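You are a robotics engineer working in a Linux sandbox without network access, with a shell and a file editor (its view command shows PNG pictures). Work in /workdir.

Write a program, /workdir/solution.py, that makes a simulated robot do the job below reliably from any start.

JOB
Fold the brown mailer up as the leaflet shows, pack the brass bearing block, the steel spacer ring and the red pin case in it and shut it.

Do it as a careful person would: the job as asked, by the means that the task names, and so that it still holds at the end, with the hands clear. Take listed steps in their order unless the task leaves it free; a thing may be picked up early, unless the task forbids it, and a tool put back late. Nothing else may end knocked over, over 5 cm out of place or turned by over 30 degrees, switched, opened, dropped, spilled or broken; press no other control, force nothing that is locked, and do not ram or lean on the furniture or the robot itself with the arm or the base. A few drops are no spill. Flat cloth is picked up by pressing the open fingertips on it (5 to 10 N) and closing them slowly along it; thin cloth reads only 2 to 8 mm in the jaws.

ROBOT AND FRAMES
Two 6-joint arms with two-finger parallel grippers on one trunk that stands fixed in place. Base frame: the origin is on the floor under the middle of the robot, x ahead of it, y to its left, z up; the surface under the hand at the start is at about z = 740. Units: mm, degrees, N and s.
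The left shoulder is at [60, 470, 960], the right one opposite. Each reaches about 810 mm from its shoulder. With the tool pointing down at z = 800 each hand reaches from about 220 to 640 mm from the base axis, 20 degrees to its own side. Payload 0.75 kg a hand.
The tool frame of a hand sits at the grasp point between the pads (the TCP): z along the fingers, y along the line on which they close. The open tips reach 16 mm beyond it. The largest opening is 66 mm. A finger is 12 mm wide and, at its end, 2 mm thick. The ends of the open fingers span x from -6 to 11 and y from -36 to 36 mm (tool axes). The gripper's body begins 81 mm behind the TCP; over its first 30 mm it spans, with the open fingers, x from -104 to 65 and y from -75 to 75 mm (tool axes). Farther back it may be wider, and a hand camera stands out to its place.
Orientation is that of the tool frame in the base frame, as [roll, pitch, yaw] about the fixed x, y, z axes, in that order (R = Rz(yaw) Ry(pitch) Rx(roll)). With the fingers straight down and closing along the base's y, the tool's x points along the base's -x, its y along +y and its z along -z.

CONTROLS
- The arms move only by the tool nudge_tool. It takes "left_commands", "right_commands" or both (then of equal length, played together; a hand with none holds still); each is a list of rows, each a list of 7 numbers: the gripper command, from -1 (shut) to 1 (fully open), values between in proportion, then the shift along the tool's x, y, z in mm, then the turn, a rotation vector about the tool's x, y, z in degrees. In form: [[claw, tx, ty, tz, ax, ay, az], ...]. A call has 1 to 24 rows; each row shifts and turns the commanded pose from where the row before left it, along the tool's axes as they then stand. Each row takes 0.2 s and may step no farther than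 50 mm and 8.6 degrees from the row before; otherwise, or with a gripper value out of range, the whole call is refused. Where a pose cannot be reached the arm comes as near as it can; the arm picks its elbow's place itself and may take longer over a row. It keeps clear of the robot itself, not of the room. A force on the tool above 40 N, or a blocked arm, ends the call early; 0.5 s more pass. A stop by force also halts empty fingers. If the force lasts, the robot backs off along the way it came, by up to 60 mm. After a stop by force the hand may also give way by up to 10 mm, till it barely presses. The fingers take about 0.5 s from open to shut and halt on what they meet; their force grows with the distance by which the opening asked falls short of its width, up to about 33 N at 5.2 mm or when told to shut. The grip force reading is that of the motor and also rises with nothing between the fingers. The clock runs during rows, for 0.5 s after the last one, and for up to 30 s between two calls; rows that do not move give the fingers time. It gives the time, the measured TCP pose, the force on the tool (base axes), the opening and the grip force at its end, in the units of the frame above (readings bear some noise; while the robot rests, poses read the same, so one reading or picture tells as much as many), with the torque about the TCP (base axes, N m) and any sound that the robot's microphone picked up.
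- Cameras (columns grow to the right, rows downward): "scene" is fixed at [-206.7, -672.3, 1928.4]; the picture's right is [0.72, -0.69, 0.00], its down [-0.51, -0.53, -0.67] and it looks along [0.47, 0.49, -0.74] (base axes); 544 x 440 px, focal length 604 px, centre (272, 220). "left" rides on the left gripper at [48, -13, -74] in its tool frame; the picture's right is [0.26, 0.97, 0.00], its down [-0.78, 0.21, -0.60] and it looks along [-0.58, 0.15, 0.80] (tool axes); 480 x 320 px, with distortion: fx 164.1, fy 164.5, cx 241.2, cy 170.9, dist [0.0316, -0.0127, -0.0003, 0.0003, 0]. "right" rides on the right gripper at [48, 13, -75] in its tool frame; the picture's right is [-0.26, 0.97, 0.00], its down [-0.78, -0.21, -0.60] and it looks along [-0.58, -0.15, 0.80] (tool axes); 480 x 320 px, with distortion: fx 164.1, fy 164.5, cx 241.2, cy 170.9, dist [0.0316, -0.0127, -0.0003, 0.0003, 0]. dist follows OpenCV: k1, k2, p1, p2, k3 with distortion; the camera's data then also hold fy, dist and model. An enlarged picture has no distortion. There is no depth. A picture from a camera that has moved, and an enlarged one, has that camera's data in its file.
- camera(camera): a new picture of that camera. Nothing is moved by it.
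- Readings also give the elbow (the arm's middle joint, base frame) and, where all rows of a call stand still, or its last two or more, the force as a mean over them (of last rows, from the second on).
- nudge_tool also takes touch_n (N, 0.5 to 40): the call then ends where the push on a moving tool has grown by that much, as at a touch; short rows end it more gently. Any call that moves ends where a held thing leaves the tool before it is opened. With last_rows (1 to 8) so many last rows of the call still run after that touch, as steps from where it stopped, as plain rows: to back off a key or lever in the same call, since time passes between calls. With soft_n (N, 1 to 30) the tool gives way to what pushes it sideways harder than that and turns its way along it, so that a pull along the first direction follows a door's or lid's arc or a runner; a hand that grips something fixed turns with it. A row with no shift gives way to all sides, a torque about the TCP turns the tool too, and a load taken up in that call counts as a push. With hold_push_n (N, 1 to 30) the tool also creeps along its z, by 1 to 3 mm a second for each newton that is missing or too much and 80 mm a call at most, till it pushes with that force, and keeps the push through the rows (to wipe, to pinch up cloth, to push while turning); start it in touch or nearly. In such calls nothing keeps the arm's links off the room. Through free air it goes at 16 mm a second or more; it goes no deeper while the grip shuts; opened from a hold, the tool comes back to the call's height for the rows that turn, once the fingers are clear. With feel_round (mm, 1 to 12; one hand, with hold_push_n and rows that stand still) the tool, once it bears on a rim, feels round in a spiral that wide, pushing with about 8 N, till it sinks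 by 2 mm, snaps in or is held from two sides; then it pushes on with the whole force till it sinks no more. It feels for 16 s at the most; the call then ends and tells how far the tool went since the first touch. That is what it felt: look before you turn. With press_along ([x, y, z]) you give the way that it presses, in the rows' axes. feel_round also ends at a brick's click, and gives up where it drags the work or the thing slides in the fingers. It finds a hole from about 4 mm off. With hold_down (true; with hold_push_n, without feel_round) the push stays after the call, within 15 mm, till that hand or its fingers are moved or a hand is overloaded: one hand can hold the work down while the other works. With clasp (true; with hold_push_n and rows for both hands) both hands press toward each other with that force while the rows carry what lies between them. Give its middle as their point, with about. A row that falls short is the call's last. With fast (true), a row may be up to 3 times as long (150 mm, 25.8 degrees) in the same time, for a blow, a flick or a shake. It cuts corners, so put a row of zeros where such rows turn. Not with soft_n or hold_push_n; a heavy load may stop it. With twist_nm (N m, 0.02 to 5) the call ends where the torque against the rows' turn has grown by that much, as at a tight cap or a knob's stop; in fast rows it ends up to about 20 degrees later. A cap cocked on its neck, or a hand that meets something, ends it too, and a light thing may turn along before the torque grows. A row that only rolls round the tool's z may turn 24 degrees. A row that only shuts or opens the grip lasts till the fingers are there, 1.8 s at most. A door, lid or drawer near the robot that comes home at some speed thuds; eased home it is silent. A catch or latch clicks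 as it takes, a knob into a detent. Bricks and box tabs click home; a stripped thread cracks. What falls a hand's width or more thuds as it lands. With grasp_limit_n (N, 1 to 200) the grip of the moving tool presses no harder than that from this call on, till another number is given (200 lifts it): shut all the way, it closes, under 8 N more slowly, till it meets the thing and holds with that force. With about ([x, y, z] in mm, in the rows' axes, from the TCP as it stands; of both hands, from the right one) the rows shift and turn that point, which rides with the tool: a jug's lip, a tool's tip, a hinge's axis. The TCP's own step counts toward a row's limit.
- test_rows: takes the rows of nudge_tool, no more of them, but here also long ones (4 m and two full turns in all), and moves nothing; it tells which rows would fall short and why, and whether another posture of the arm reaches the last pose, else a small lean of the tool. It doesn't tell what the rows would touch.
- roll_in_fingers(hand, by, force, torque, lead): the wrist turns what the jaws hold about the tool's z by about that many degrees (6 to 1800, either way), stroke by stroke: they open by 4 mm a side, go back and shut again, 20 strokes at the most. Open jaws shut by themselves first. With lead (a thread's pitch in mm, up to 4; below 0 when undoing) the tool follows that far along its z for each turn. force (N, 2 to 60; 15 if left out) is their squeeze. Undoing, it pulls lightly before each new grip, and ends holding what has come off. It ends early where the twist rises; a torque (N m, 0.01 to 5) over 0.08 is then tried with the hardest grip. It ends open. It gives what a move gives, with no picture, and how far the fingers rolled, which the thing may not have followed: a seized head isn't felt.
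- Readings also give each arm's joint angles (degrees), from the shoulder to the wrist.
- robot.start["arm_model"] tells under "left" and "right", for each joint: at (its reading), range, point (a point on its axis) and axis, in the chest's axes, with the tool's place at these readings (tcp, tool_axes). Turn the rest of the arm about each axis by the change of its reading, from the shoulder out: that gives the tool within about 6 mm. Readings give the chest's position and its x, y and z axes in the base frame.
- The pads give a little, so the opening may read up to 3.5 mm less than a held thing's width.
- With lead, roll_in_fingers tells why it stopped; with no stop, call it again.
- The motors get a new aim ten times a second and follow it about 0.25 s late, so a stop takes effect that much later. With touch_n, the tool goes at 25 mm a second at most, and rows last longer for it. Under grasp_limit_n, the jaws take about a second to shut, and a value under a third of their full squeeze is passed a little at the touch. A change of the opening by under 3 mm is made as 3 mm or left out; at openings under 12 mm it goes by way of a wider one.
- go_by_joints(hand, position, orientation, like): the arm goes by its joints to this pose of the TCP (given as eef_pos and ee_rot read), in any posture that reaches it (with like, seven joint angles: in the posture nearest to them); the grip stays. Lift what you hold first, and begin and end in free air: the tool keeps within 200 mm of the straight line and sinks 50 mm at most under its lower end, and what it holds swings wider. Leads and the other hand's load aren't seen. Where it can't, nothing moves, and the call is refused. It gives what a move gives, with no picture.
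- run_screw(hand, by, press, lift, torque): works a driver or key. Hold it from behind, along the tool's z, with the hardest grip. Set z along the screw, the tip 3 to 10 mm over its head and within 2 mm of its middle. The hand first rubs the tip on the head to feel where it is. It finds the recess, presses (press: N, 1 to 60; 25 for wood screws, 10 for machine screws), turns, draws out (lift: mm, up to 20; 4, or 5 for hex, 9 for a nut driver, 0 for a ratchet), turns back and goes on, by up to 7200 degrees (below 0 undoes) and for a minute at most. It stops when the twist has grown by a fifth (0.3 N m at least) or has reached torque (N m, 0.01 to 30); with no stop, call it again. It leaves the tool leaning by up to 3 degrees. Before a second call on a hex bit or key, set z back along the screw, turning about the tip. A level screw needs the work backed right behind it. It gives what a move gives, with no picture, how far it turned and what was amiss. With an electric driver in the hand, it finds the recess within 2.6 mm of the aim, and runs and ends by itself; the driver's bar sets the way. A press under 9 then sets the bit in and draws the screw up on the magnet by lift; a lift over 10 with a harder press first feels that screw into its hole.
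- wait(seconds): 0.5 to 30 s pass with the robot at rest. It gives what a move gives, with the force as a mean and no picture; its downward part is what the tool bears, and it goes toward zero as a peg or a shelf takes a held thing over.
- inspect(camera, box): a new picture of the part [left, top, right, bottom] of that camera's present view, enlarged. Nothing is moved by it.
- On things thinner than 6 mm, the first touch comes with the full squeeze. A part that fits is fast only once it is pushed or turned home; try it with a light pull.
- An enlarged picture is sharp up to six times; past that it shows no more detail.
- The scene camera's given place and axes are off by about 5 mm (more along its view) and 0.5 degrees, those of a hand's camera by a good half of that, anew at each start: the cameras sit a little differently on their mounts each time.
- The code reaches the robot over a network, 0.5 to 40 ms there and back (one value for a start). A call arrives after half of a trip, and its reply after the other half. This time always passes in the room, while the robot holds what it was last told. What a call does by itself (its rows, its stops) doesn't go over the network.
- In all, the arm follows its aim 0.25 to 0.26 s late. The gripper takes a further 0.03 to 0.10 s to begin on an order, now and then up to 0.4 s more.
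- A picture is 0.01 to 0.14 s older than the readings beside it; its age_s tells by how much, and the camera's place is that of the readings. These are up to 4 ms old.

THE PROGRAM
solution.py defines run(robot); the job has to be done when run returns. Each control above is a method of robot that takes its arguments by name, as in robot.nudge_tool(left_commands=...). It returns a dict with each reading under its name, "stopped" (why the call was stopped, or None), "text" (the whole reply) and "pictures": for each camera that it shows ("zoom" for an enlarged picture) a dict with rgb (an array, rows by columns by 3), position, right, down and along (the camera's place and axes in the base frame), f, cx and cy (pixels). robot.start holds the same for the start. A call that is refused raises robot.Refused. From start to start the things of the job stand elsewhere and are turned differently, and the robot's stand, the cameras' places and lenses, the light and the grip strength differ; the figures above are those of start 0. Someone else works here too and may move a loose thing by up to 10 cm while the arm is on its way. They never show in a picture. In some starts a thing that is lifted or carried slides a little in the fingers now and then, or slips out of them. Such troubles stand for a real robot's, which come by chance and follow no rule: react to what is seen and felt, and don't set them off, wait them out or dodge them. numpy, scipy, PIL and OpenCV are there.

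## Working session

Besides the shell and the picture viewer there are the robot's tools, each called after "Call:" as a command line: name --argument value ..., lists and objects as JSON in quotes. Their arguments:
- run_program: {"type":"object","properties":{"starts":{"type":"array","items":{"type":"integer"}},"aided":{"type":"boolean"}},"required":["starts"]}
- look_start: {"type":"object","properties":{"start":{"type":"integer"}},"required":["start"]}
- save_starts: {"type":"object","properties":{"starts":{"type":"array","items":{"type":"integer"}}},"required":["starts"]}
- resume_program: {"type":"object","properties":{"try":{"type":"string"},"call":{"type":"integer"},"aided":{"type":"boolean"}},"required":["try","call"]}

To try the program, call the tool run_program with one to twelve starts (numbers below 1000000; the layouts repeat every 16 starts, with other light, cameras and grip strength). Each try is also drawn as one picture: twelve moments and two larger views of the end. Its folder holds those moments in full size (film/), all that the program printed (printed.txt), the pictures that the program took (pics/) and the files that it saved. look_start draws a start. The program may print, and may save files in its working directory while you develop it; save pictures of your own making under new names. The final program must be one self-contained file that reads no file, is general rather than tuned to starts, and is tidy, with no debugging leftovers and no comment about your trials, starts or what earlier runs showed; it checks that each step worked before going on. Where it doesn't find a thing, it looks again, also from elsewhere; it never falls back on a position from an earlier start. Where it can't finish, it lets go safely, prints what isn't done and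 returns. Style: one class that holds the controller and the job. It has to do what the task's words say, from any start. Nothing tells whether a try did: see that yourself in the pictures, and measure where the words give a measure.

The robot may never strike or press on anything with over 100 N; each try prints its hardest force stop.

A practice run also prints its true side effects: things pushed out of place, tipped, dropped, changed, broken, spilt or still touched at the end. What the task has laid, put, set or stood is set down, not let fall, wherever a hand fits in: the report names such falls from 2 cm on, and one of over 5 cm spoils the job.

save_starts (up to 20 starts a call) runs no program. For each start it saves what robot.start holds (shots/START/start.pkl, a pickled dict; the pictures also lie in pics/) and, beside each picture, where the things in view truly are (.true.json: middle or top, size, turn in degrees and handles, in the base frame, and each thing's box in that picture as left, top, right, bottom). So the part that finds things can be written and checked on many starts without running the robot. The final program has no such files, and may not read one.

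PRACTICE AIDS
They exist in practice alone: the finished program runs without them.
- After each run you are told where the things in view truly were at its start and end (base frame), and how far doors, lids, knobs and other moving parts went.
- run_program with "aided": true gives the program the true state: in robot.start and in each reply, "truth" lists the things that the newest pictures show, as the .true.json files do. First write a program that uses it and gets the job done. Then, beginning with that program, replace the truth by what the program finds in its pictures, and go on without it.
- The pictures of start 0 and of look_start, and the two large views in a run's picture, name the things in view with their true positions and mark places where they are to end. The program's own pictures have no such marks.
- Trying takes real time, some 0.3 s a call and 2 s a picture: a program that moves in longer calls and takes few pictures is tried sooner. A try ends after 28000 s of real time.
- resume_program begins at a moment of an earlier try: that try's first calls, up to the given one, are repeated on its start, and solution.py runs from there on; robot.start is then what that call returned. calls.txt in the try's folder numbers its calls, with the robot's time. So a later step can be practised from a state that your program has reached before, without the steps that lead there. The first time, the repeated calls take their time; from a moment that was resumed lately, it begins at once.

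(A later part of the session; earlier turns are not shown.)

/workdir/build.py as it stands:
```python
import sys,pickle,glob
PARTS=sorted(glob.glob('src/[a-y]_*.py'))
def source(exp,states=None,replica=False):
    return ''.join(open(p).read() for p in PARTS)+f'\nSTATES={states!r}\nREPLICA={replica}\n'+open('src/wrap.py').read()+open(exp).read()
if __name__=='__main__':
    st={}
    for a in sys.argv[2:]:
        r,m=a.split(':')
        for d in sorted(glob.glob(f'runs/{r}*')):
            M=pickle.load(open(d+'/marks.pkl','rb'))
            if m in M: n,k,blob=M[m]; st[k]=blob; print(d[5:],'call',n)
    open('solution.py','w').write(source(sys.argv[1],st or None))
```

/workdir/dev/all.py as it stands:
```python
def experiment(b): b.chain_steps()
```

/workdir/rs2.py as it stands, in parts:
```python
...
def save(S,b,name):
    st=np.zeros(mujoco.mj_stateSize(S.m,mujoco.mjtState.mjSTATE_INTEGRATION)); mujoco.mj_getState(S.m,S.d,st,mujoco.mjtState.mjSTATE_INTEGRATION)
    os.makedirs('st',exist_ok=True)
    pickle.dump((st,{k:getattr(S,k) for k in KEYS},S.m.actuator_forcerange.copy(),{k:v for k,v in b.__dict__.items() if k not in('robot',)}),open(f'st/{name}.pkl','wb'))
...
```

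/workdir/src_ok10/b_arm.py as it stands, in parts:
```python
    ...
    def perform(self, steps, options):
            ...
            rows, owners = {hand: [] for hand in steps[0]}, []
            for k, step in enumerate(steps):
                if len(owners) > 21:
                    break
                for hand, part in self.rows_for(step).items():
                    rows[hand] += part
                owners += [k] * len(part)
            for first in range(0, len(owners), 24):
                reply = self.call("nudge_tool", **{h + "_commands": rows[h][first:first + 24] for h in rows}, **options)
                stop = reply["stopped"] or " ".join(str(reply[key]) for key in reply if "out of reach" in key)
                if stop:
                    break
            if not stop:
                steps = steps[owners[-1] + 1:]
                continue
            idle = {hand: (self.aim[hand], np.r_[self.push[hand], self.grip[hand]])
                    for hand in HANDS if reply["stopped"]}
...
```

```bash
cd /workdir; for s in 216 219; do ls runs/071_start$s/pics/*.png | tail -32 | xargs -n1 basename | tr '\n' ' '; echo; done; tail -100 runs/071_start216/calls.txt | tr '\n' ';' | sed 's/nudge_tool/n/g; s/ s / /g'; echo; tail -95 runs/071_start219/calls.txt | tr '\n' ';' | sed 's/nudge_tool/n/g; s/ s / /g'
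```

```text
502_left.png 521_left.png 530_right.png 534_right.png 553_right.png 573_zoom.png 574_left.png 575_right.png 590_zoom.png 591_left.png 592_right.png 606_zoom.png 607_left.png 608_right.png 622_zoom.png 623_left.png 624_right.png 636_zoom.png 637_right.png 650_zoom.png 651_left.png 652_right.png 659_zoom.png 660_left.png 661_right.png 673_zoom.png 674_right.png 690_zoom.png 691_left.png 692_right.png 704_zoom.png 705_right.png 
453_left.png 472_left.png 481_left.png 484_left.png 499_left.png 509_right.png 512_right.png 530_right.png 550_zoom.png 551_left.png 552_right.png 567_zoom.png 568_left.png 569_right.png 583_zoom.png 584_left.png 585_right.png 599_zoom.png 600_left.png 601_right.png 612_zoom.png 613_right.png 629_zoom.png 630_left.png 631_right.png 642_zoom.png 643_right.png 659_zoom.png 660_left.png 661_right.png 672_zoom.png 673_right.png 
563 876.7 n;564 879.5 n;565 884.0 wait;566 887.3 n;567 888.6 n;568 893.0 n;569 893.7 n;570 893.7 inspect;571 893.8 camera;572 893.8 camera;573 894.7 n;574 896.8 n;575 898.7 n;576 899.9 n;577 903.8 n;578 905.5 n;579 906.2 n;580 907.1 n;581 908.0 n;582 908.7 n;583 912.9 n;584 912.9 inspect;585 912.9 camera;586 915.4 n;587 917.5 n;588 919.0 n;589 921.2 n;590 922.1 n;591 922.9 n;592 933.4 wait;593 935.1 n;594 937.0 n;595 940.6 n;596 941.4 n;597 941.4 inspect;598 941.4 camera;599 941.4 camera;600 942.4 n;601 943.6 n;602 944.3 n;603 945.0 n;604 946.2 n;605 946.9 n;606 946.9 inspect;607 946.9 camera;608 947.0 camera;609 948.1 n;610 949.9 n;611 951.8 n;612 952.9 n;613 956.5 n;614 958.2 n;615 958.9 n;616 959.8 n;617 960.7 n;618 961.4 n;619 966.1 n;620 966.1 inspect;621 966.1 camera;622 968.8 n;623 970.9 n;624 972.4 n;625 974.1 n;626 975.1 n;627 975.8 n;628 977.7 n;629 979.2 n;630 981.1 n;631 984.8 n;632 985.5 n;633 986.2 n;634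 987.4 n;635 988.1 n;636 988.1 inspect;637 988.1 camera;638 988.1 camera;639 989.1 n;640 991.1 n;641 993.0 n;642 994.2 n;643 998.0 n;644 999.7 n;645 1000.4 n;646 1001.3 n;647 1002.2 n;648 1002.9 n;649 1007.5 n;650 1007.6 inspect;651 1007.6 camera;652 1009.6 n;653 1011.7 n;654 1013.2 n;655 1014.9 n;656 1015.8 n;657 1016.5 n;658 1018.5 n;659 1020.0 n;660 1022.1 n;661 1025.7 n;662 1026.4 n;
535 856.0 n;536 857.2 n;537 858.6 n;538 861.8 n;539 863.9 n;540 866.7 n;541 871.2 wait;542 874.6 n;543 876.0 n;544 880.8 n;545 881.5 n;546 881.5 inspect;547 881.6 camera;548 881.6 camera;549 882.7 n;550 884.4 n;551 886.4 n;552 887.6 n;553 891.4 n;554 893.1 n;555 893.9 n;556 894.8 n;557 895.8 n;558 900.0 n;559 900.0 inspect;560 900.1 camera;561 902.8 n;562 905.0 n;563 906.5 n;564 908.3 n;565 909.2 n;566 910.0 n;567 911.9 n;568 913.5 n;569 915.4 n;570 919.0 n;571 919.8 n;572 920.5 n;573 921.7 n;574 922.5 n;575 922.5 inspect;576 922.5 camera;577 922.6 camera;578 923.8 n;579 925.5 n;580 927.6 n;581 928.8 n;582 932.6 n;583 934.4 n;584 935.1 n;585 936.1 n;586 937.0 n;587 941.5 n;588 941.5 inspect;589 941.6 camera;590 944.1 n;591 946.8 n;592 948.3 n;593 950.1 n;594 951.0 n;595 951.8 n;596 953.7 n;597 955.3 n;598 957.2 n;599 960.8 n;600 961.6 n;601 962.3 n;602 963.5 n;603 964.2 n;604 964.3 inspect;605 964.3 camera;606 964.4 camera;607 965.4 n;608 967.2 n;609 968.9 n;610 970.2 n;611 974.4 n;612 976.1 n;613 976.9 n;614 977.8 n;615 978.7 n;616 983.4 n;617 983.4 inspect;618 983.5 camera;619 986.4 n;620 989.1 n;621 990.6 n;622 992.9 n;623 993.8 n;624 994.7 n;625 996.6 n;626 998.2 n;627 999.9 n;628 1004.0 n;629 1004.8 n;
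```

```bash
cd /workdir && python3 - <<'EOF'
from PIL import Image,ImageDraw
rows=[('216',['622_zoom','636_zoom','637_right','650_zoom']),('219',['599_zoom','612_zoom','613_right','629_zoom']),('213',None)]
import glob
S=Image.new('RGB',(4*340,3*280))
for r,(s,fs) in enumerate(rows):
    d=f'runs/071_start{s}/pics/'
    if fs is None:
        z=sorted(glob.glob(d+'*_zoom.png')); rr=sorted(glob.glob(d+'*_right.png')); fs=[z[-3],z[-2],rr[-2],z[-1]]
    else: fs=[d+f+'.png' for f in fs]
    for c,f in enumerate(fs):
        im=Image.open(f).convert('RGB'); w,h=im.size
        if 'zoom' in f: im=im.crop((int(w*.15),int(h*.25),int(w*.75),int(h*.85)))
        im=im.resize((340,280),Image.LANCZOS).point(lambda v:min(255,int(255*(v/255)**.6)))
        ImageDraw.Draw(im).text((4,4),s+' '+f.split('/')[-1],fill='yellow'); S.paste(im,(c*340,r*280))
S.save('pics/a.png')
EOF
```

```text
(no output)
```

View /workdir/pics/a.png

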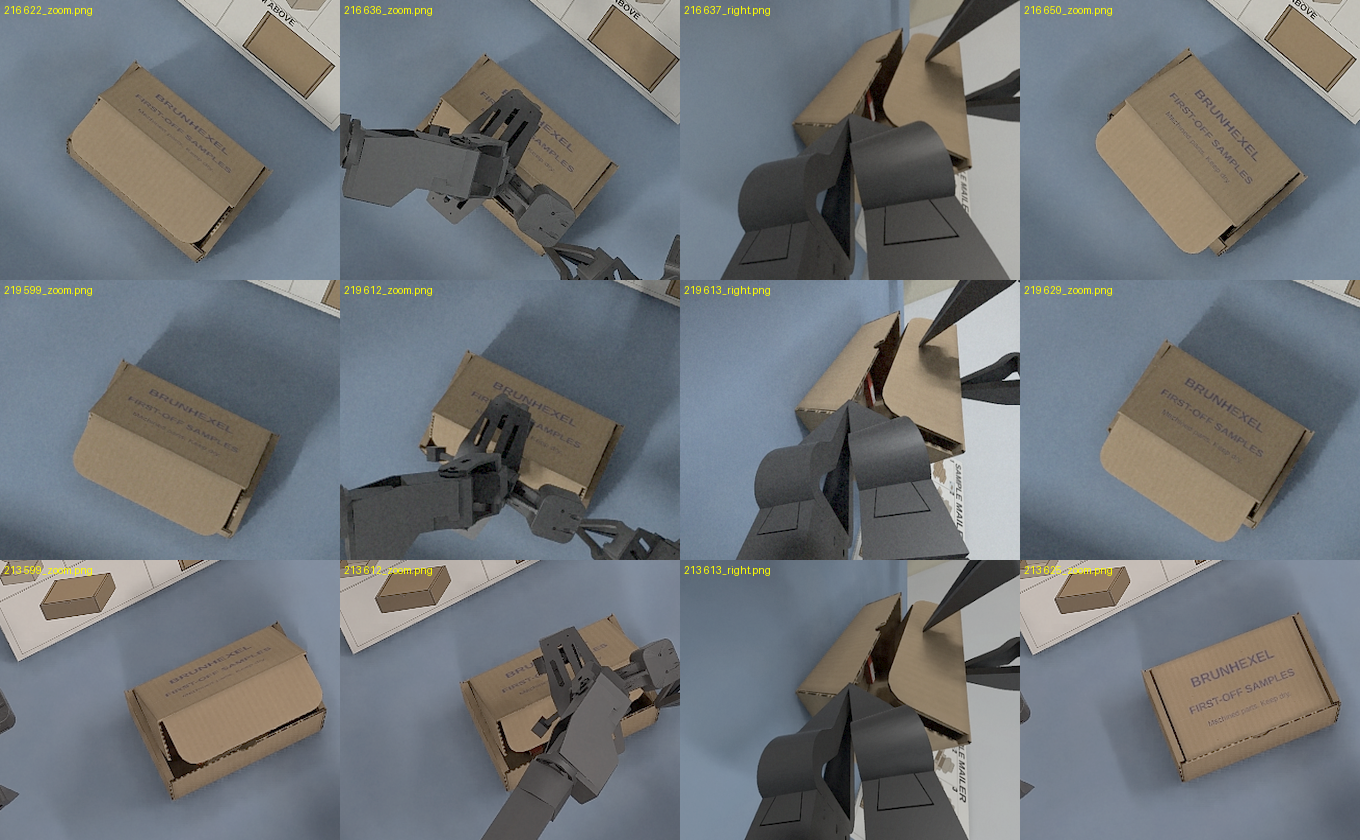

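```bash
cd /workdir && python3 build.py dev/all.py && for d in runs/059_* runs/063_*; do grep -A1 -B1 "MARK 18" $d/log.txt | grep fit | sed 's/.*lid/lid/' | cut -c1-60; done; sed -n '/MARK 17/,$p' runs/063_start103/log.txt | cut -c1-190
```

```text
lid 45(+2) tk 48(-2) lw 87(-1~6) rw 85(-3~2)
lid 44(+2) tk 47(-2) lw 88(-1~6) rw 89(+0~2)
lid 44(+3) tk 45(-2) lw 88(-1~6) rw 88(-1~6)
lid 44(+2) tk 47(-2) lw 87(-2~2) rw 86(-2~5)
lid 45(+2) tk 47(+2) lw 82(-6) rw 84(-4)
lid 44(+2) tk 47(-0) lw 84(-4) rw 87(-1~6)
lid 44(+2) tk 45(-3) lw 87(-2~2) rw 86(-2~5)
lid 45(+3) tk 49(-2) lw 87(-1~2) rw 86(-2~5)
lid 45(+2) tk 45(-1) lw 83(-5) rw 82(-6)
lid 45(+3) tk 48(-1) lw 83(-5) rw 87(-1~6)
lid 45(+3) tk 49(-2) lw 88(-0~6) rw 86(-2~3)
lid 45(+3) tk 47(-3) lw 88(-1~5) rw 84(-4)
lid 44(+2) tk 46(-2) lw 87(-1~5) rw 85(-3~3)
lid 45(+3) tk 48(-3) lw 86(-3) rw 88(-0~6)
lid 45(+3) tk 47(-4~2) lw 87(-1~6) rw 87(-1~2)
MARK 17 573 t 855.9
579 wings     l[57 82 168] e[6.9 4.4 1.4] f[-9 7 3] g43 r[55 -85 168] e[5.1 -7.1 1.5] f[-7 -5 0] g43 box(3,-2,-0) lw119 rw113
581 down      l[-6 81 125] e[6.4 2.7 1.6] f[3 1 5] g43 r[-8 -82 126] e[4. -3.8 2.4] f[3 0 4] g43 box(2,-1,-0) lid40 lw117
583 down      l[-34 92 101] e[3. -0.9 3.4] f[10 -4 -3] g43 r[-35 -93 100] e[2. -0.7 2.7] f[10 2 -3] g43 box(-10,-1,-0) lid62 lw89 rw89
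   MOVED 591 leafl [744.0, -38.0, 873.0] [750.0, -41.0, 873.0] -89.0 0
592 fit 0.00 x 447(-3) y -2(+2) yaw 2(+1) lid 45(+3) tk 49(-2) lw 88(-0~6) rw 86(-2~3)
MARK 18 593 t 888.4
603 hold      r[-66 -99 74] e[-0.2 2.2 -0.3] f[3 2 10] g0 box(3,-2,-1) B91 lid42
605 tuck      l[-27  9 129] e[-7.5 -5.9 -0.6] f[-2 2 5] g59 r[-66 -99 74] e[-0.4 1.8 -0.9] f[2 2 12] g0 box(3,-2,-1) lid49 tk107
608 fit 0.00 x 447(-3) y -3(+1) yaw 2(+1)
610 tuck      l[-31 15 106] e[7.6 0.4 3.2] f[0 -3 5] g45 r[-66 -99 74] e[-0.1 1.8 -0.8] f[3 1 11] g0 box(3,-1,-1) lid58 tk121
613 tuck      l[-49 15 93] e[6.1 -0.1 3.8] f[-5 12 3] g55 r[-66 -99 74] e[-0.1 1.8 -0.8] f[2 2 12] g0 box(3,-1,-1) lid70 tk103
616 off       l[-49 15 92] e[5.8 -0.1 3.2] f[-4 11 4] g55 r[-74 -153 115] e[1.1 -0.7 1.1] f[7 4 -6] g0 box(3,-1,-1) 
618 tuck      l[-56 16 66] e[7. 1.2 2.9] f[2 -2 6] g66 r[-75 -153 115] e[-0. -0.8 1.4] f[6 4 -7] g0 box(3,-1,-1) lid85 tk95
621 press     l[-61 17 56] e[2.7 1.9 -4.7] f[1 0 7] g66 box(3,-1,-1) lid91 tk89
624 up        l[-62 14 130] e[1.8 -1.3 -2.1] f[0 1 -4] g66 r[-77 -153 115] e[-1.7 -1.1 1.8] f[3 2 -4] g0 box(3,-1,-1) 
630 fit 0.00 x 445(-5) y -2(+2) yaw 2(+1) lid 89(-2) tk 86(-3)
MARK 19 631 t 936.0
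The mailer is folded, packed and shut.
632 all       box(5,-2,-1) F89 B91 lid91 tk89 lfe90 lbe90 lw89 lO90 lT84 lI96 rfe90 rbe90 rw89 rO90 rT93 rI87
END ('steel', [-12.0, 4.0, 11.0], 0) ('brass', [20.0, -51.0, 11.0], 0) ('red p', [15.0, 53.0, 12.0], 0)
time 936.0
```

Call:
run_program --starts '[216,219]' --aided true

```text
start 216: the program ran to its end; ended at 977 s after 687 calls; force stops 0; side effects: none; picture: runs/072_start216/film.png
truly, at the start (base frame, mm): brown mailer middle [288.0, 120.0, 741.0], turned -124.0 degrees; brass bearing block middle [440.0, -244.0, 748.0], turned -80.0 degrees; brown mailer inside top [292.0, 117.0, 743.0], turned -124.0 degrees; steel spacer ring middle [519.0, 308.0, 748.0], turned -100.0 degrees; red pin case middle [529.0, 464.0, 749.0], turned -14.0 degrees; brown mailer right back ear middle [296.0, -49.0, 741.0], turned to 0.0 degrees (shut 90.0, open 0.0); brown mailer back wall middle [374.0, 62.0, 741.0], turned to -0.0 degrees (shut 90.0, open 0.0); brown mailer right lid wing middle [388.0, -99.0, 741.0], turned to 0.0 degrees (shut 90.0, open 0.0); brown mailer lid middle [457.0, 5.0, 741.0], turned to -0.0 degrees (shut 90.0, open 0.0); brown mailer right outer wall middle [207.0, 0.0, 741.0], turned to -0.0 degrees (shut 90.0, open 0.0); brown mailer right wall top middle [184.0, -33.0, 741.0], turned to 0.0 degrees (shut 90.0, open 0.0); brown mailer right inner wall middle [162.0, -66.0, 741.0], turned to 0.0 degrees (shut 90.0, open 0.0); brown mailer tuck flap middle [538.0, -50.0, 741.0], turned to -0.0 degrees (shut 90.0, open 0.0); brown mailer left back ear middle [448.0, 174.0, 741.0], turned to 0.0 degrees (shut 90.0, open 0.0); brown mailer left wall top middle [392.0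, 272.0, 741.0], turned to 0.0 degrees (shut 90.0, open 0.0); brown mailer left inner wall middle [414.0, 305.0, 741.0], turned to 0.0 degrees (shut 90.0, open 0.0)
truly, at the end (base frame, mm): brown mailer left wall top middle [443.0, 107.0, 815.0], turned to 84.7 degrees (shut 90.0, open 0.0); brown mailer right wall top middle [442.0, -104.0, 815.0], turned to 86.7 degrees (shut 90.0, open 0.0); brown mailer left outer wall middle [443.0, 110.0, 778.0], turned to 89.7 degrees (shut 90.0, open 0.0); brown mailer left lid wing middle [443.0, 99.0, 785.0], turned to 89.2 degrees (shut 90.0, open 0.0); brown mailer right outer wall middle [442.0, -107.0, 778.0], turned to 89.6 degrees (shut 90.0, open 0.0); brown mailer left inner wall middle [442.0, 103.0, 779.0], turned to 94.7 degrees (shut 90.0, open 0.0); brown mailer right lid wing middle [442.0, -96.0, 785.0], turned to 89.2 degrees (shut 90.0, open 0.0); brown mailer right inner wall middle [442.0, -100.0, 779.0], turned to 92.7 degrees (shut 90.0, open 0.0); brown mailer lid middle [442.0, 2.0, 812.0], turned to 91.0 degrees (shut 90.0, open 0.0); brown mailer back wall middle [508.0, 1.0, 778.0], turned to 91.0 degrees (shut 90.0, open 0.0); brown mailer tuck flap middle [378.0, 2.0, 777.0], turned to 88.7 degrees (shut 90.0, open 0.0); brown mailer front wall middle [375.0, 2.0, 778.0], turned to 89.3 degrees (shut 90.0, open 0.0); leaflet middle [747.0, 67.0, 873.0], turned -92.0 degrees
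truly, parts that move: brown mailer right back ear turns from 90 (shut) to 0 (open) degrees: 0 at the start, -1.1 to 135.3 on the way, 89.6 at the end; brown mailer back wall turns from 90 (shut) to 0 (open) degrees: -0 at the start, -0 to 96.5 on the way, 91 at the end; brown mailer right lid wing turns from 90 (shut) to 0 (open) degrees: 0 at the start, -1 to 110 on the way, 89.2 at the end; brown mailer lid turns from 90 (shut) to 0 (open) degrees: -0 at the start, -2.6 to 91 on the way, 91 at the end; brown mailer right outer wall turns from 90 (shut) to 0 (open) degrees: -0 at the start, -0.2 to 90.4 on the way, 89.6 at the end; brown mailer right wall top turns from 90 (shut) to 0 (open) degrees: 0 at the start, -0.1 to 98 on the way, 86.7 at the end; brown mailer right inner wall turns from 90 (shut) to 0 (open) degrees: 0 at the start, -0.1 to 111.7 on the way, 92.7 at the end; brown mailer tuck flap turns from 90 (shut) to 0 (open) degrees: -0 at the start, -0 to 115.3 on the way, 88.7 at the end

start 219: the program ran to its end; ended at 1007 s after 696 calls; force stops 0; side effects: none; picture: runs/072_start219/film.png
truly, at the start (base frame, mm): brown mailer middle [305.0, 45.0, 741.0], turned -92.0 degrees; brass bearing block middle [540.0, -294.0, 748.0], turned -170.0 degrees; brown mailer inside top [309.0, 45.0, 743.0], turned -92.0 degrees; steel spacer ring middle [427.0, 271.0, 748.0], turned 80.0 degrees; red pin case middle [559.0, 289.0, 749.0], turned 139.0 degrees; brown mailer right wall top middle [299.0, -139.0, 741.0], turned to 0.0 degrees (shut 90.0, open 0.0); brown mailer right outer wall middle [300.0, -99.0, 741.0], turned to -0.0 degrees (shut 90.0, open 0.0); brown mailer right inner wall middle [298.0, -179.0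, 741.0], turned to 0.0 degrees (shut 90.0, open 0.0); brown mailer right back ear middle [402.0, -93.0, 741.0], turned to 0.0 degrees (shut 90.0, open 0.0); brown mailer right front ear middle [199.0, -86.0, 741.0], turned to -0.0 degrees (shut 90.0, open 0.0); brown mailer left outer wall middle [310.0, 190.0, 741.0], turned to 0.0 degrees (shut 90.0, open 0.0); brown mailer left wall top middle [311.0, 230.0, 741.0], turned to 0.0 degrees (shut 90.0, open 0.0); brown mailer left back ear middle [411.0, 177.0, 741.0], turned to 0.0 degrees (shut 90.0, open 0.0); brown mailer left inner wall middle [313.0, 269.0, 741.0], turned to 0.0 degrees (shut 90.0, open 0.0); brown mailer right lid wing middle [506.0, -86.0, 741.0], turned to 0.0 degrees (shut 90.0, open 0.0); brown mailer back wall middle [408.0, 42.0, 741.0], turned to -0.0 degrees (shut 90.0, open 0.0)
truly, at the end (base frame, mm): brown mailer right wall top middle [451.0, -103.0, 815.0], turned to 82.7 degrees (shut 90.0, open 0.0); brown mailer left wall top middle [472.0, 107.0, 815.0], turned to 79.5 degrees (shut 90.0, open 0.0); brown mailer right outer wall middle [450.0, -106.0, 778.0], turned to 89.7 degrees (shut 90.0, open 0.0); brown mailer right lid wing middle [452.0, -95.0, 785.0], turned to 89.2 degrees (shut 90.0, open 0.0); brown mailer right inner wall middle [451.0, -99.0, 779.0], turned to 96.6 degrees (shut 90.0, open 0.0); brown mailer left outer wall middle [472.0, 110.0, 778.0], turned to 89.7 degrees (shut 90.0, open 0.0); brown mailer left lid wing middle [472.0, 99.0, 785.0], turned to 89.2 degrees (shut 90.0, open 0.0); brown mailer left inner wall middle [471.0, 103.0, 780.0], turned to 99.8 degrees (shut 90.0, open 0.0); brown mailer lid middle [461.0, 2.0, 812.0], turned to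 91.0 degrees (shut 90.0, open 0.0); brown mailer back wall middle [527.0, -5.0, 778.0], turned to 91.0 degrees (shut 90.0, open 0.0); brown mailer front wall middle [395.0, 9.0, 778.0], turned to 89.2 degrees (shut 90.0, open 0.0); brown mailer tuck flap middle [398.0, 8.0, 777.0], turned to 88.7 degrees (shut 90.0, open 0.0); leaflet middle [799.0, -50.0, 873.0], turned -90.0 degrees
truly, parts that move: brown mailer right wall top turns from 90 (shut) to 0 (open) degrees: 0 at the start, 0 to 98 on the way, 82.7 at the end; brown mailer right outer wall turns from 90 (shut) to 0 (open) degrees: -0 at the start, -0 to 90.4 on the way, 89.7 at the end; brown mailer right inner wall turns from 90 (shut) to 0 (open) degrees: 0 at the start, 0 to 115.6 on the way, 96.6 at the end; brown mailer right back ear turns from 90 (shut) to 0 (open) degrees: 0 at the start, -1.1 to 133.2 on the way, 89.6 at the end; brown mailer right front ear turns from 90 (shut) to 0 (open) degrees: -0 at the start, -6.1 to 140.3 on the way, 89.6 at the end; brown mailer left outer wall turns from 90 (shut) to 0 (open) degrees: 0 at the start, 0 to 90.4 on the way, 89.7 at the end; brown mailer left wall top turns from 90 (shut) to 0 (open) degrees: 0 at the start, 0 to 91.5 on the way, 79.5 at the end; brown mailer left back ear turns from 90 (shut) to 0 (open) degrees: 0 at the start, -9.5 to 133.2 on the way, 89.6 at the end
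```

```bash
cd /workdir; sed -n '/MARK 17/,$p' runs/072_start216/log.txt | cut -c1-260; echo ------; sed -n '/MARK 17/,$p' runs/072_start219/log.txt | cut -c1-260
```

```text
MARK 17 628 t 898.2
634 wings     l[52 82 172] e[5.6 3.7 5.2] f[-10  6  3] g43 r[53 -85 168] e[7.2 -7.3 1.3] f[-8 -7 4] g43 box(-6,-1,-0) lid-0 lw118
636 down      l[-11 80 124] e[3.5 1.8 1.7] f[2 2 5] g43 r[-9 -82 123] e[5.2 -3.8 0.7] f[3 -1 4] g43 box(-6,-1,-0) lid42 rw110
   MOVED 637 red p [460.0, 53.0, 752.0] [447.0, 55.0, 752.0] 180.0 0
638 down      l[-37 92 99] e[1.3 -0.6 2.9] f[9 -4 -4] g43 r[-35 -93 99] e[3.8 -0.7 3.3] f[8 3 -2] g43 box(-18,0,1) lid63 lw89 rw89
   MOVED 646 leafl [742.0, 69.0, 873.0] [747.0, 67.0, 873.0] -92.0 0
647 fit 0.00 x 446(+4) y 3(+1) yaw -0(-0) lid 44(+2) tk 48(-3) lw 85(-3) rw 87(-1~5)
MARK 18 648 t 929.8
658 hold      r[-65 -99 78] e[1.2 1.8 -0.4] f[4 3 9] g0 box(-4,-1,0) B91 lid42
660 tuck      l[-26 11 129] e[-6.1 -3.6 -0.1] f[-1 0 4] g60 r[-65 -100  77] e[0.8 1.2 -1.1] f[4 2 10] g0 box(-4,-1,0) lid49 tk107
663 fit 0.00 x 447(+5) y 3(+1) yaw -0(-0)
665 tuck      l[-35 17 107] e[4. 1.5 3.7] f[0 -2 5] g46 r[-65 -100  78] e[0.8 1.3 -0.4] f[3 1 11] g0 box(-5,-1,0) lid60 tk115
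668 tuck      l[-49 16 95] e[6.1 0.8 6.2] f[-5 9 4] g55 r[-66 -100  77] e[0.  0.9 -1. ] f[3 2 10] g0 box(-5,-1,0) lid69 tk103 rT87
671 off       l[-50 15 94] e[5.1 -0.1 5.3] f[-5 8 4] g55 r[-76 -152 117] e[-0.9 0.8 0.3] f[5 3 -6] g0 box(-5,-1,0) 
673 tuck      l[-58 16 67] e[5.5 0.8 4.1] f[3 -3 5] g66 r[-77 -152 118] e[-2.2 0.3 0.5] f[5 4 -6] g0 box(-5,-1,0) lid85 tk94
676 press     l[-63 18 56] e[0.5 2.6 -5.1] f[2 -1 7] g66 box(-5,-1,0) lid91 tk89 rI93
679 up        l[-65 12 131] e[-1.5 -3. -1.2] f[0 0 -5] g66 r[-77 -153 118] e[-2.6 -0.5 1.4] f[3 2 -4] g0 box(-5,-1,0) 
685 fit 0.00 x 446(+4) y 2(+0) yaw -0(-0) lid 87(-4) tk 88(-1)
MARK 19 686 t 976.5
The mailer is folded, packed and shut.
687 all       box(-4,-0,0) F89 B91 lid91 tk89 lfe90 lbe90 lw89 lO90 lT85 lI95 rfe90 rbe90 rw89 rO90 rT87 rI93
END ('steel', [-22.0, 4.0, 11.0], 0) ('brass', [2.0, -55.0, 11.0], 0) ('red p', [2.0, 52.0, 12.0], 0)
time 976.5
------
MARK 17 637 t 926.0
643 wings     l[52 85 170] e[5.3 7.1 3.2] f[-8 5 0] g43 r[53 -86 168] e[7. -7.6 1.6] f[-9 -7 4] g42 box(-1,3,1) lw113 rw111
645 down      l[-9 82 125] e[4.5 3.9 2.6] f[3 1 4] g43 r[-7 -82 125] e[6.9 -4.2 2.6] f[3 -1 4] g43 box(-2,4,1) lid42 rw113
647 down      l[-36 94 100] e[2.2 1.1 3.5] f[9 -4 -3] g43 r[-34 -94 100] e[4.3 -1.7 4.2] f[9 3 -3] g43 box(-13,4,1) lid64 lw89 rw89
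656 fit 0.00 x 450(-1) y 7(-3) yaw -0(-0) lid 45(+2) tk 46(-1) lw 88(+0~2) rw 87(-1~5)
MARK 18 657 t 958.3
667 hold      r[-64 -100  78] e[1.5 0.5 -0.2] f[3 3 8] g0 box(1,3,0) B91 lid43
669 tuck      l[-24 12 130] e[-4.7 -2.6 0.3] f[-1 -2 5] g60 r[-65 -101  79] e[1.4 0.4 0.1] f[3 3 11] g0 box(3,1,-1) lid50 tk102
672 fit 0.01 x 453(-0) y 4(-4) yaw -2(-1)
   MOVED 673 steel [436.0, 16.0, 751.0] [447.0, 11.0, 751.0] 151.0 0
   MOVED 673 red p [463.0, 62.0, 752.0] [478.0, 53.0, 752.0] -7.0 0
674 tuck      l[-31 19 110] e[7.9 3.6 7.1] f[-1 -2 6] g46 r[-65 -100  78] e[0.5 0.1 -0.9] f[3 2 10] g0 box(9,-2,-4) lid61 tk104
677 tuck      l[-48 18 93] e[6.9 2.6 4.4] f[-5 10 4] g54 r[-65 -100  78] e[0.4 0.3 -0.6] f[3 4 11] g0 box(9,-2,-4) lid73 tk102
680 off       l[-48 18 92] e[6.8 3.4 3.5] f[-4 10 4] g54 r[-72 -152 118] e[1.3 -0.7 0.5] f[6 5 -6] g0 box(8,-2,-4) 
682 tuck      l[-57 18 66] e[6.2 3.3 3.3] f[3 -1 5] g66 r[-73 -153 118] e[-0.3 -1.1 0.9] f[5 4 -6] g0 box(8,-2,-4) lid87 tk93
685 press     l[-61 18 58] e[2.1 3.3 -3.3] f[3 -2 9] g66 box(8,-2,-4) lid91 tk89
688 up        l[-64 15 132] e[-0.7 0.  0.7] f[1 1 -6] g66 r[-74 -153 119] e[-1. -1.9 1.6] f[3 3 -5] g0 box(8,-2,-4) 
694 fit 0.00 x 461(+0) y -1(-3) yaw -6(-0) lid 87(-4) tk 90(+1)
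MARK 19 695 t 1006.7
The mailer is folded, packed and shut.
696 all       box(-1,3,0) F89 B91 lid91 tk89 lfe90 lbe90 lw89 lO90 lT80 lI100 rfe90 rbe90 rw89 rO90 rT83 rI97
END ('steel', [-17.0, 10.0, 11.0], 0) ('brass', [7.0, -34.0, 11.0], 0) ('red p', [10.0, 56.0, 12.0], 0)
time 1006.7
```

```bash
cd /workdir; cat src/f_lid.py; cat src/g_work.py
```

```text
    # -------------------------------------------------------------------- lid

    def on_tuck(self, hand, angle, y=72):
        """The pose in which a hand pinches the tuck from the side, with the tuck at an angle."""
        bent = folded("tuck", self.shape["back"], self.shape["lid"], angle)
        return self.pose(hand, (308, y, CARD / 2), 90, 0, -90, self.box @ bent)

    def bend_tuck(self, hand):
        """Crease the tuck, no farther than square: what is left of its spring will keep the lid shut."""
        self.put_straight()
        start = self.shape["tuck"]
        self.reach({hand: self.on_tuck(hand, start, 180)}, 40)
        self.move({hand: self.on_tuck(hand, start)}, mm=24)
        self.pinch(hand)
        self.peek('scene'); self.show('pinch', hand)
        self.shape["tuck"] = 50
        self.move({hand: [self.on_tuck(hand, angle) for angle in np.linspace(start, 108, 6)]}, rest=5)
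        self.peek('scene'); self.show('bent', hand)
        self.move({hand: [self.on_tuck(hand, angle) for angle in (90, 70, 52)]})
        self.move({}, {hand: 40}, rest=1)
        self.move({hand: self.on_tuck(hand, 52, 180)})
        self.look(lid=5, tuck=10)
        self.require("tuck", 30)

    def bend_wing(self, hand):
        """Crease a wing: pinch it from above and turn the hand about the crease."""
        def pinch(angle, back=0):
            bent = folded(hand + " wing", self.shape["back"], self.shape["lid"], angle)
            return self.pose(hand, (226, 144, CARD / 2), 35, 0, 90, self.box @ bent) @ frame(origin=-back * Z)

        self.put_straight()
        start = self.shape[hand + " wing"]
        self.reach({hand: pinch(start, 55)}, 36)
        self.move({hand: pinch(start)}, mm=20)
        self.pinch(hand)
        self.peek('scene'); self.show('pinch', hand)
        self.shape[hand + " wing"] = 55
        self.move({hand: [pinch(angle) for angle in np.linspace(start, 110, 8)]}, degrees=5, rest=10)
        self.peek('scene'); self.show('bent', hand)
        self.move({hand: [pinch(angle) for angle in (95, 75, 56)]}, degrees=5)
        self.move({}, {hand: 30}, rest=1)
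        self.move({hand: pinch(56, 60)})
        self.look(lid=4, **{hand + " wing": 10})
        self.require(hand + " wing", 35)

    def enter_wings(self):
        """Push the wings past square with one finger of each hand; lower the lid with the other till they are in."""
        def pose(hand, lid, x, y, z, tilt, opening):
            rear = self.pose(hand, (x, y, z), 80, -tilt, -90, self.box @ folded("lid", self.shape["back"], lid))
            return rear @ frame(origin=opening / 2 * np.sign(rear[:3, 1] @ self.box[:3, :3] @ (-1, 0, -1)) * Y)

        def follow(*steps):
            self.move({hand: [pose(hand, *step) for step in steps] for hand in HANDS},
                      dict.fromkeys(HANDS, [step[-1] for step in steps]), mm=11)

        lid = self.shape["lid"]
        self.reach({hand: pose(hand, lid, 232, 194, -37, 0, 60) for hand in HANDS}, 60)
        follow((lid, 232, 147, -39, 0, 60), (lid, 232, 124, -25, 0, 60), (lid, 232, 99, -15, 0, 58),
               (lid, 232, 78, -2, 0, 43))
        self.peek('scene'); self.show('wings', *HANDS)
        follow(*[(angle, 232, 78, 0, 0, 42) for angle in np.linspace(lid, 48, 5)[1:]])
        self.peek('scene'); self.show('down', *HANDS)
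        follow((51, 238, 78, 0, 20, 42), (55, 244, 80, 0, 38, 42), (63, 244, 80, 0, 38, 42), (71, 244, 80, 0, 38, 42))
        self.peek('scene'); self.show('down', *HANDS)
        self.snap()
        self.call("wait", seconds=4)
        follow((55, 244, 80, 0, 38, 42), (40, 244, 84, 0, 38, 42), (35, 244, 150, -40, 38, 42))
        self.shape.update({"lid": 38, "left wing": 88, "right wing": 88})
        self.look(lid=16, tuck=8, **{hand + " wing": 6 for hand in HANDS})
        self.require("lid", 30)
        for hand in HANDS:
            self.require(hand + " wing", 78)

    def shut_lid(self):
        """While one hand bears on a side wall, steer the tuck behind the front wall and press the lid home."""
        def fingers(point, finger, elevation, opening):
            pose = self.pose("left", point, 180, elevation, -90)
            return pose @ frame(origin=finger * opening / 2 * np.sign(pose[2, 1]) * Y)

        def on_tuck(lid, tuck, radius, elevation, opening):
            return fingers(carry(folded("tuck", 90, lid, tuck), (268.8 + radius, 15, -1)), 1, elevation, opening)

        def on_top(lid, elevation=64, opening=66, off=1):
            return fingers(carry(folded("lid", 90, lid), (240, 15, -off)), -1, elevation, opening)

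        def steer(pose, *steps, mm=7, push=0):
            self.move({"left": [pose(*step) for step in steps]}, {"left": [step[-1] for step in steps]},
                      {"left": push * X}, mm=mm)
            self.peek('scene'); self.show('tuck', *HANDS)
            self.snap(150)
            if self.too_high("left") > 16:
                raise Trouble("the tuck has landed on the front wall")

        if self.shape["lid"] < 28:
            self.enter_wings()
        lid = self.shape["lid"] - 2
        if lid < 65:
            self.reach({"left": frame(origin=20 * Z) @ on_tuck(lid, 25, 48, 62, 66)}, 66)
            self.hold("right", -66, 101, 30, force=6, above=20, height=75, azimuth=100)
            self.peek('scene'); self.show('hold', 'right')
            steer(on_tuck, (lid, 30, 48, 64, 66), (lid, 62, 49, 68, 66), ((lid + 44) / 2, 78, 50, 70, 66),
                  (45, 95, 52, 68, 66), (46, 114, 52, 64, 60))
            self.glance("right")
            steer(on_tuck, (46, 117, 52, 64, 60), (53, 117, 47, 57, 52), (60, 116, 43, 50, 48),
                  (68, 112, 36, 46, 46), push=2)
            steer(on_top, (73, 56, 46), (77, 66, 54), mm=3)
            self.withdraw("right", 60)
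            self.peek('scene'); self.show('off', *HANDS)
        else:  # only the tuck, inside the front wall, can keep the lid this low
            self.reach({"left": on_top(min(lid, 83), off=50)}, 66)
        steer(on_top, (83, 66, 62), (90, 64, 66), mm=5)
        for force in (6, 9):
            self.move({"left": on_top(91)}, pushes={"left": -force * Z})
            self.peek('scene'); self.show('press', 'left')
            if self.too_high("left") < -1:
                break
        if self.too_high("left") > 1.5:
            raise Trouble("the lid does not go home")
        self.call("wait", seconds=10)
        self.move({"left": [on_top(90), on_top(90, off=70)]})
        self.peek('scene'); self.show('up', *HANDS)
        self.shape.update(lid=88, tuck=92)
        self.look(lid=30, tuck=10)
        self.require("lid", 83)

    # -------------------------------------------------------------- whole job

    def centre_blank(self):
        """Bring the flat blank to where both hands can work on it."""
        for _ in range(4):
            self.look()
            if max(abs(self.shape["x"] - 285), abs(self.shape["y"]) / 2, 2 * abs(self.shape["yaw"])) < 9:
                return
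            self.slide(285, 0, 0)
        raise Trouble("the blank does not slide into place")

    def back_off(self):
        """Set down what is carried, let go of the mailer and take the hands away."""
        for hand in HANDS:
            if self.load and self.holds(hand, self.load) and self.grip[hand] == 0:
                with contextlib.suppress(Trouble):
                    self.move({hand: self.shifted(hand, (TABLE + 5 - self.aim[hand][2, 3]) * Z)}, touch_n=20)
        self.items.pop(self.load, None)
        self.load = None
        for hand in HANDS:
            width = self.now[hand + "_grip_width"]
            if width > 1.5 and self.grip[hand] == 0:
                self.release(hand, min(66, width + 25))
            if np.linalg.norm((self.aim[hand] - self.standby(hand))[:3, 3]) > 60:
                self.withdraw(hand, 90)
        self.retire(*HANDS)

    def work(self):
        """Go through the steps; after a trouble, back off, look at everything again and repeat the step."""
        steps = self.steps()
        for number, (what, step, *arguments) in enumerate(steps):
            if self.skip(number): continue
            for attempt in range(ATTEMPTS):
                try:
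                    if attempt:
                        self.back_off()
                        if number:
                            self.look(**self.free_hinges())
                    step(*arguments)
                    break
                except (Trouble, self.robot.Refused) as trouble:
                    print(f"Could not {what}: {trouble}")
                    self.debug(number)
            else:
                print("Not done:", ", ".join(what for what, *_ in steps[number:]))
                try:
                    self.back_off()
                except (Trouble, self.robot.Refused) as trouble:
                    print(f"Could not take the hands away: {trouble}")
                return
            self.mark(number)
        print("The mailer is folded, packed and shut.")

    def steps(self):
        """The job's steps in their order: what each does, its method and that method's arguments."""
        return ([("find the things", self.survey)]
                + [(f"set the {name} aside", self.set_aside, name) for name in ITEMS]
                + [("centre the blank", self.centre_blank), ("raise the back wall", self.raise_back),
                   ("raise the front wall", self.raise_front)]
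                + [(f"fold the {hand} ears in", self.fold_ears, hand) for hand in HANDS[::-1]]
                + [(f"fold the {hand} side wall", self.fold_side, hand) for hand in HANDS]
                + [("seat the side walls", self.seat_sides)]
                + [(f"pack the {name}", self.pack, name, *place) for name, place in PLACES.items()]
                + [("bend the tuck", self.bend_tuck, "left")]
                + [(f"bend the {hand} wing", self.bend_wing, hand) for hand in HANDS]
                + [("put the wings in", self.enter_wings), ("shut the lid", self.shut_lid)])
```

```bash
cd /workdir; ls runs/071_start216 runs/071_start216/pics | head -120; cat runs/071_start216/printed.txt | tail -30; tail -130 runs/071_start216/calls.txt | cut -c1-160
```

```text
runs/071_start216:
calls.txt
film
film.png
pics
printed.txt
solution.py

runs/071_start216/pics:
000_left.json
000_left.png
000_right.json
000_right.png
000_scene.json
000_scene.png
003_zoom.json
003_zoom.png
004_zoom.json
004_zoom.png
005_left.json
005_left.png
006_right.json
006_right.png
007_scene.json
007_scene.png
008_zoom.json
008_zoom.png
010_left.json
010_left.png
011_right.json
011_right.png
014_left.json
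014_left.png
015_right.json
015_right.png
017_left.json
017_left.png
018_right.json
018_right.png
021_left.json
021_left.png
022_right.json
022_right.png
024_left.json
024_left.png
025_right.json
025_right.png
031_left.json
031_left.png
035_left.json
035_left.png
050_left.json
050_left.png
060_right.json
060_right.png
064_right.json
064_right.png
080_right.json
080_right.png
088_zoom.json
088_zoom.png
089_left.json
089_left.png
090_right.json
090_right.png
111_zoom.json
111_zoom.png
112_left.json
112_left.png
113_right.json
113_right.png
121_zoom.json
121_zoom.png
122_left.json
122_left.png
144_zoom.json
144_zoom.png
145_left.json
145_left.png
165_zoom.json
165_zoom.png
166_left.json
166_left.png
167_right.json
167_right.png
179_zoom.json
179_zoom.png
180_left.json
180_left.png
194_zoom.json
194_zoom.png
195_left.json
195_left.png
206_zoom.json
206_zoom.png
207_left.json
207_left.png
209_zoom.json
209_zoom.png
210_left.json
210_left.png
219_zoom.json
219_zoom.png
220_left.json
220_left.png
221_right.json
221_right.png
230_zoom.json
230_zoom.png
231_right.json
231_right.png
255_zoom.json
255_zoom.png
256_left.json
256_left.png
257_right.json
257_right.png
267_zoom.json
267_zoom.png
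268_left.json
Could not pack the red pin case: a move was stopped: stopped in row 16 (left hand): the held thing left the tool; the commanded pose is now the measured one
Could not shut the lid: the lid panel stands at 66 degrees
Could not shut the lid: the lid does not go home
Could not shut the lid: the lid does not go home
Not done: shut the lid
533 830.8 s nudge_tool
534 831.9 s nudge_tool
535 832.9 s nudge_tool
536 834.2 s nudge_tool
537 836.5 s nudge_tool
538 837.2 s nudge_tool
539 837.3 s inspect
540 837.3 s camera
541 837.3 s camera
542 838.1 s nudge_tool
543 839.5 s nudge_tool
544 840.9 s nudge_tool
545 842.0 s nudge_tool
546 843.7 s nudge_tool
547 848.8 s nudge_tool
548 852.7 s nudge_tool
549 855.4 s nudge_tool
550 857.4 s nudge_tool
551 858.3 s nudge_tool
552 859.6 s nudge_tool
553 862.0 s nudge_tool
554 862.7 s nudge_tool
555 862.7 s inspect
556 862.7 s camera
557 862.8 s camera
558 863.6 s nudge_tool
559 868.7 s nudge_tool
560 869.6 s nudge_tool
561 870.9 s nudge_tool
562 874.1 s nudge_tool
563 876.7 s nudge_tool
564 879.5 s nudge_tool
565 884.0 s wait
566 887.3 s nudge_tool
567 888.6 s nudge_tool
568 893.0 s nudge_tool
569 893.7 s nudge_tool
570 893.7 s inspect
571 893.8 s camera
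572 893.8 s camera
573 894.7 s nudge_tool
574 896.8 s nudge_tool
575 898.7 s nudge_tool
576 899.9 s nudge_tool
577 903.8 s nudge_tool
578 905.5 s nudge_tool
579 906.2 s nudge_tool
580 907.1 s nudge_tool
581 908.0 s nudge_tool
582 908.7 s nudge_tool
583 912.9 s nudge_tool
584 912.9 s inspect
585 912.9 s camera
586 915.4 s nudge_tool
587 917.5 s nudge_tool
588 919.0 s nudge_tool
589 921.2 s nudge_tool
590 922.1 s nudge_tool
591 922.9 s nudge_tool
592 933.4 s wait
593 935.1 s nudge_tool
594 937.0 s nudge_tool
595 940.6 s nudge_tool
596 941.4 s nudge_tool
597 941.4 s inspect
598 941.4 s camera
599 941.4 s camera
600 942.4 s nudge_tool
601 943.6 s nudge_tool
602 944.3 s nudge_tool
603 945.0 s nudge_tool
604 946.2 s nudge_tool
605 946.9 s nudge_tool
606 946.9 s inspect
607 946.9 s camera
608 947.0 s camera
609 948.1 s nudge_tool
610 949.9 s nudge_tool
611 951.8 s nudge_tool
612 952.9 s nudge_tool
613 956.5 s nudge_tool
614 958.2 s nudge_tool
615 958.9 s nudge_tool
616 959.8 s nudge_tool
617 960.7 s nudge_tool
618 961.4 s nudge_tool
619 966.1 s nudge_tool
620 966.1 s inspect
621 966.1 s camera
622 968.8 s nudge_tool
623 970.9 s nudge_tool
624 972.4 s nudge_tool
625 974.1 s nudge_tool
626 975.1 s nudge_tool
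627 975.8 s nudge_tool
628 977.7 s nudge_tool
629 979.2 s nudge_tool
630 981.1 s nudge_tool
631 984.8 s nudge_tool
632 985.5 s nudge_tool
633 986.2 s nudge_tool
634 987.4 s nudge_tool
635 988.1 s nudge_tool
636 988.1 s inspect
637 988.1 s camera
638 988.1 s camera
639 989.1 s nudge_tool
640 991.1 s nudge_tool
641 993.0 s nudge_tool
642 994.2 s nudge_tool
643 998.0 s nudge_tool
644 999.7 s nudge_tool
645 1000.4 s nudge_tool
646 1001.3 s nudge_tool
647 1002.2 s nudge_tool
648 1002.9 s nudge_tool
649 1007.5 s nudge_tool
650 1007.6 s inspect
651 1007.6 s camera
652 1009.6 s nudge_tool
653 1011.7 s nudge_tool
654 1013.2 s nudge_tool
655 1014.9 s nudge_tool
656 1015.8 s nudge_tool
657 1016.5 s nudge_tool
658 1018.5 s nudge_tool
659 1020.0 s nudge_tool
660 1022.1 s nudge_tool
661 1025.7 s nudge_tool
662 1026.4 s nudge_tool
```

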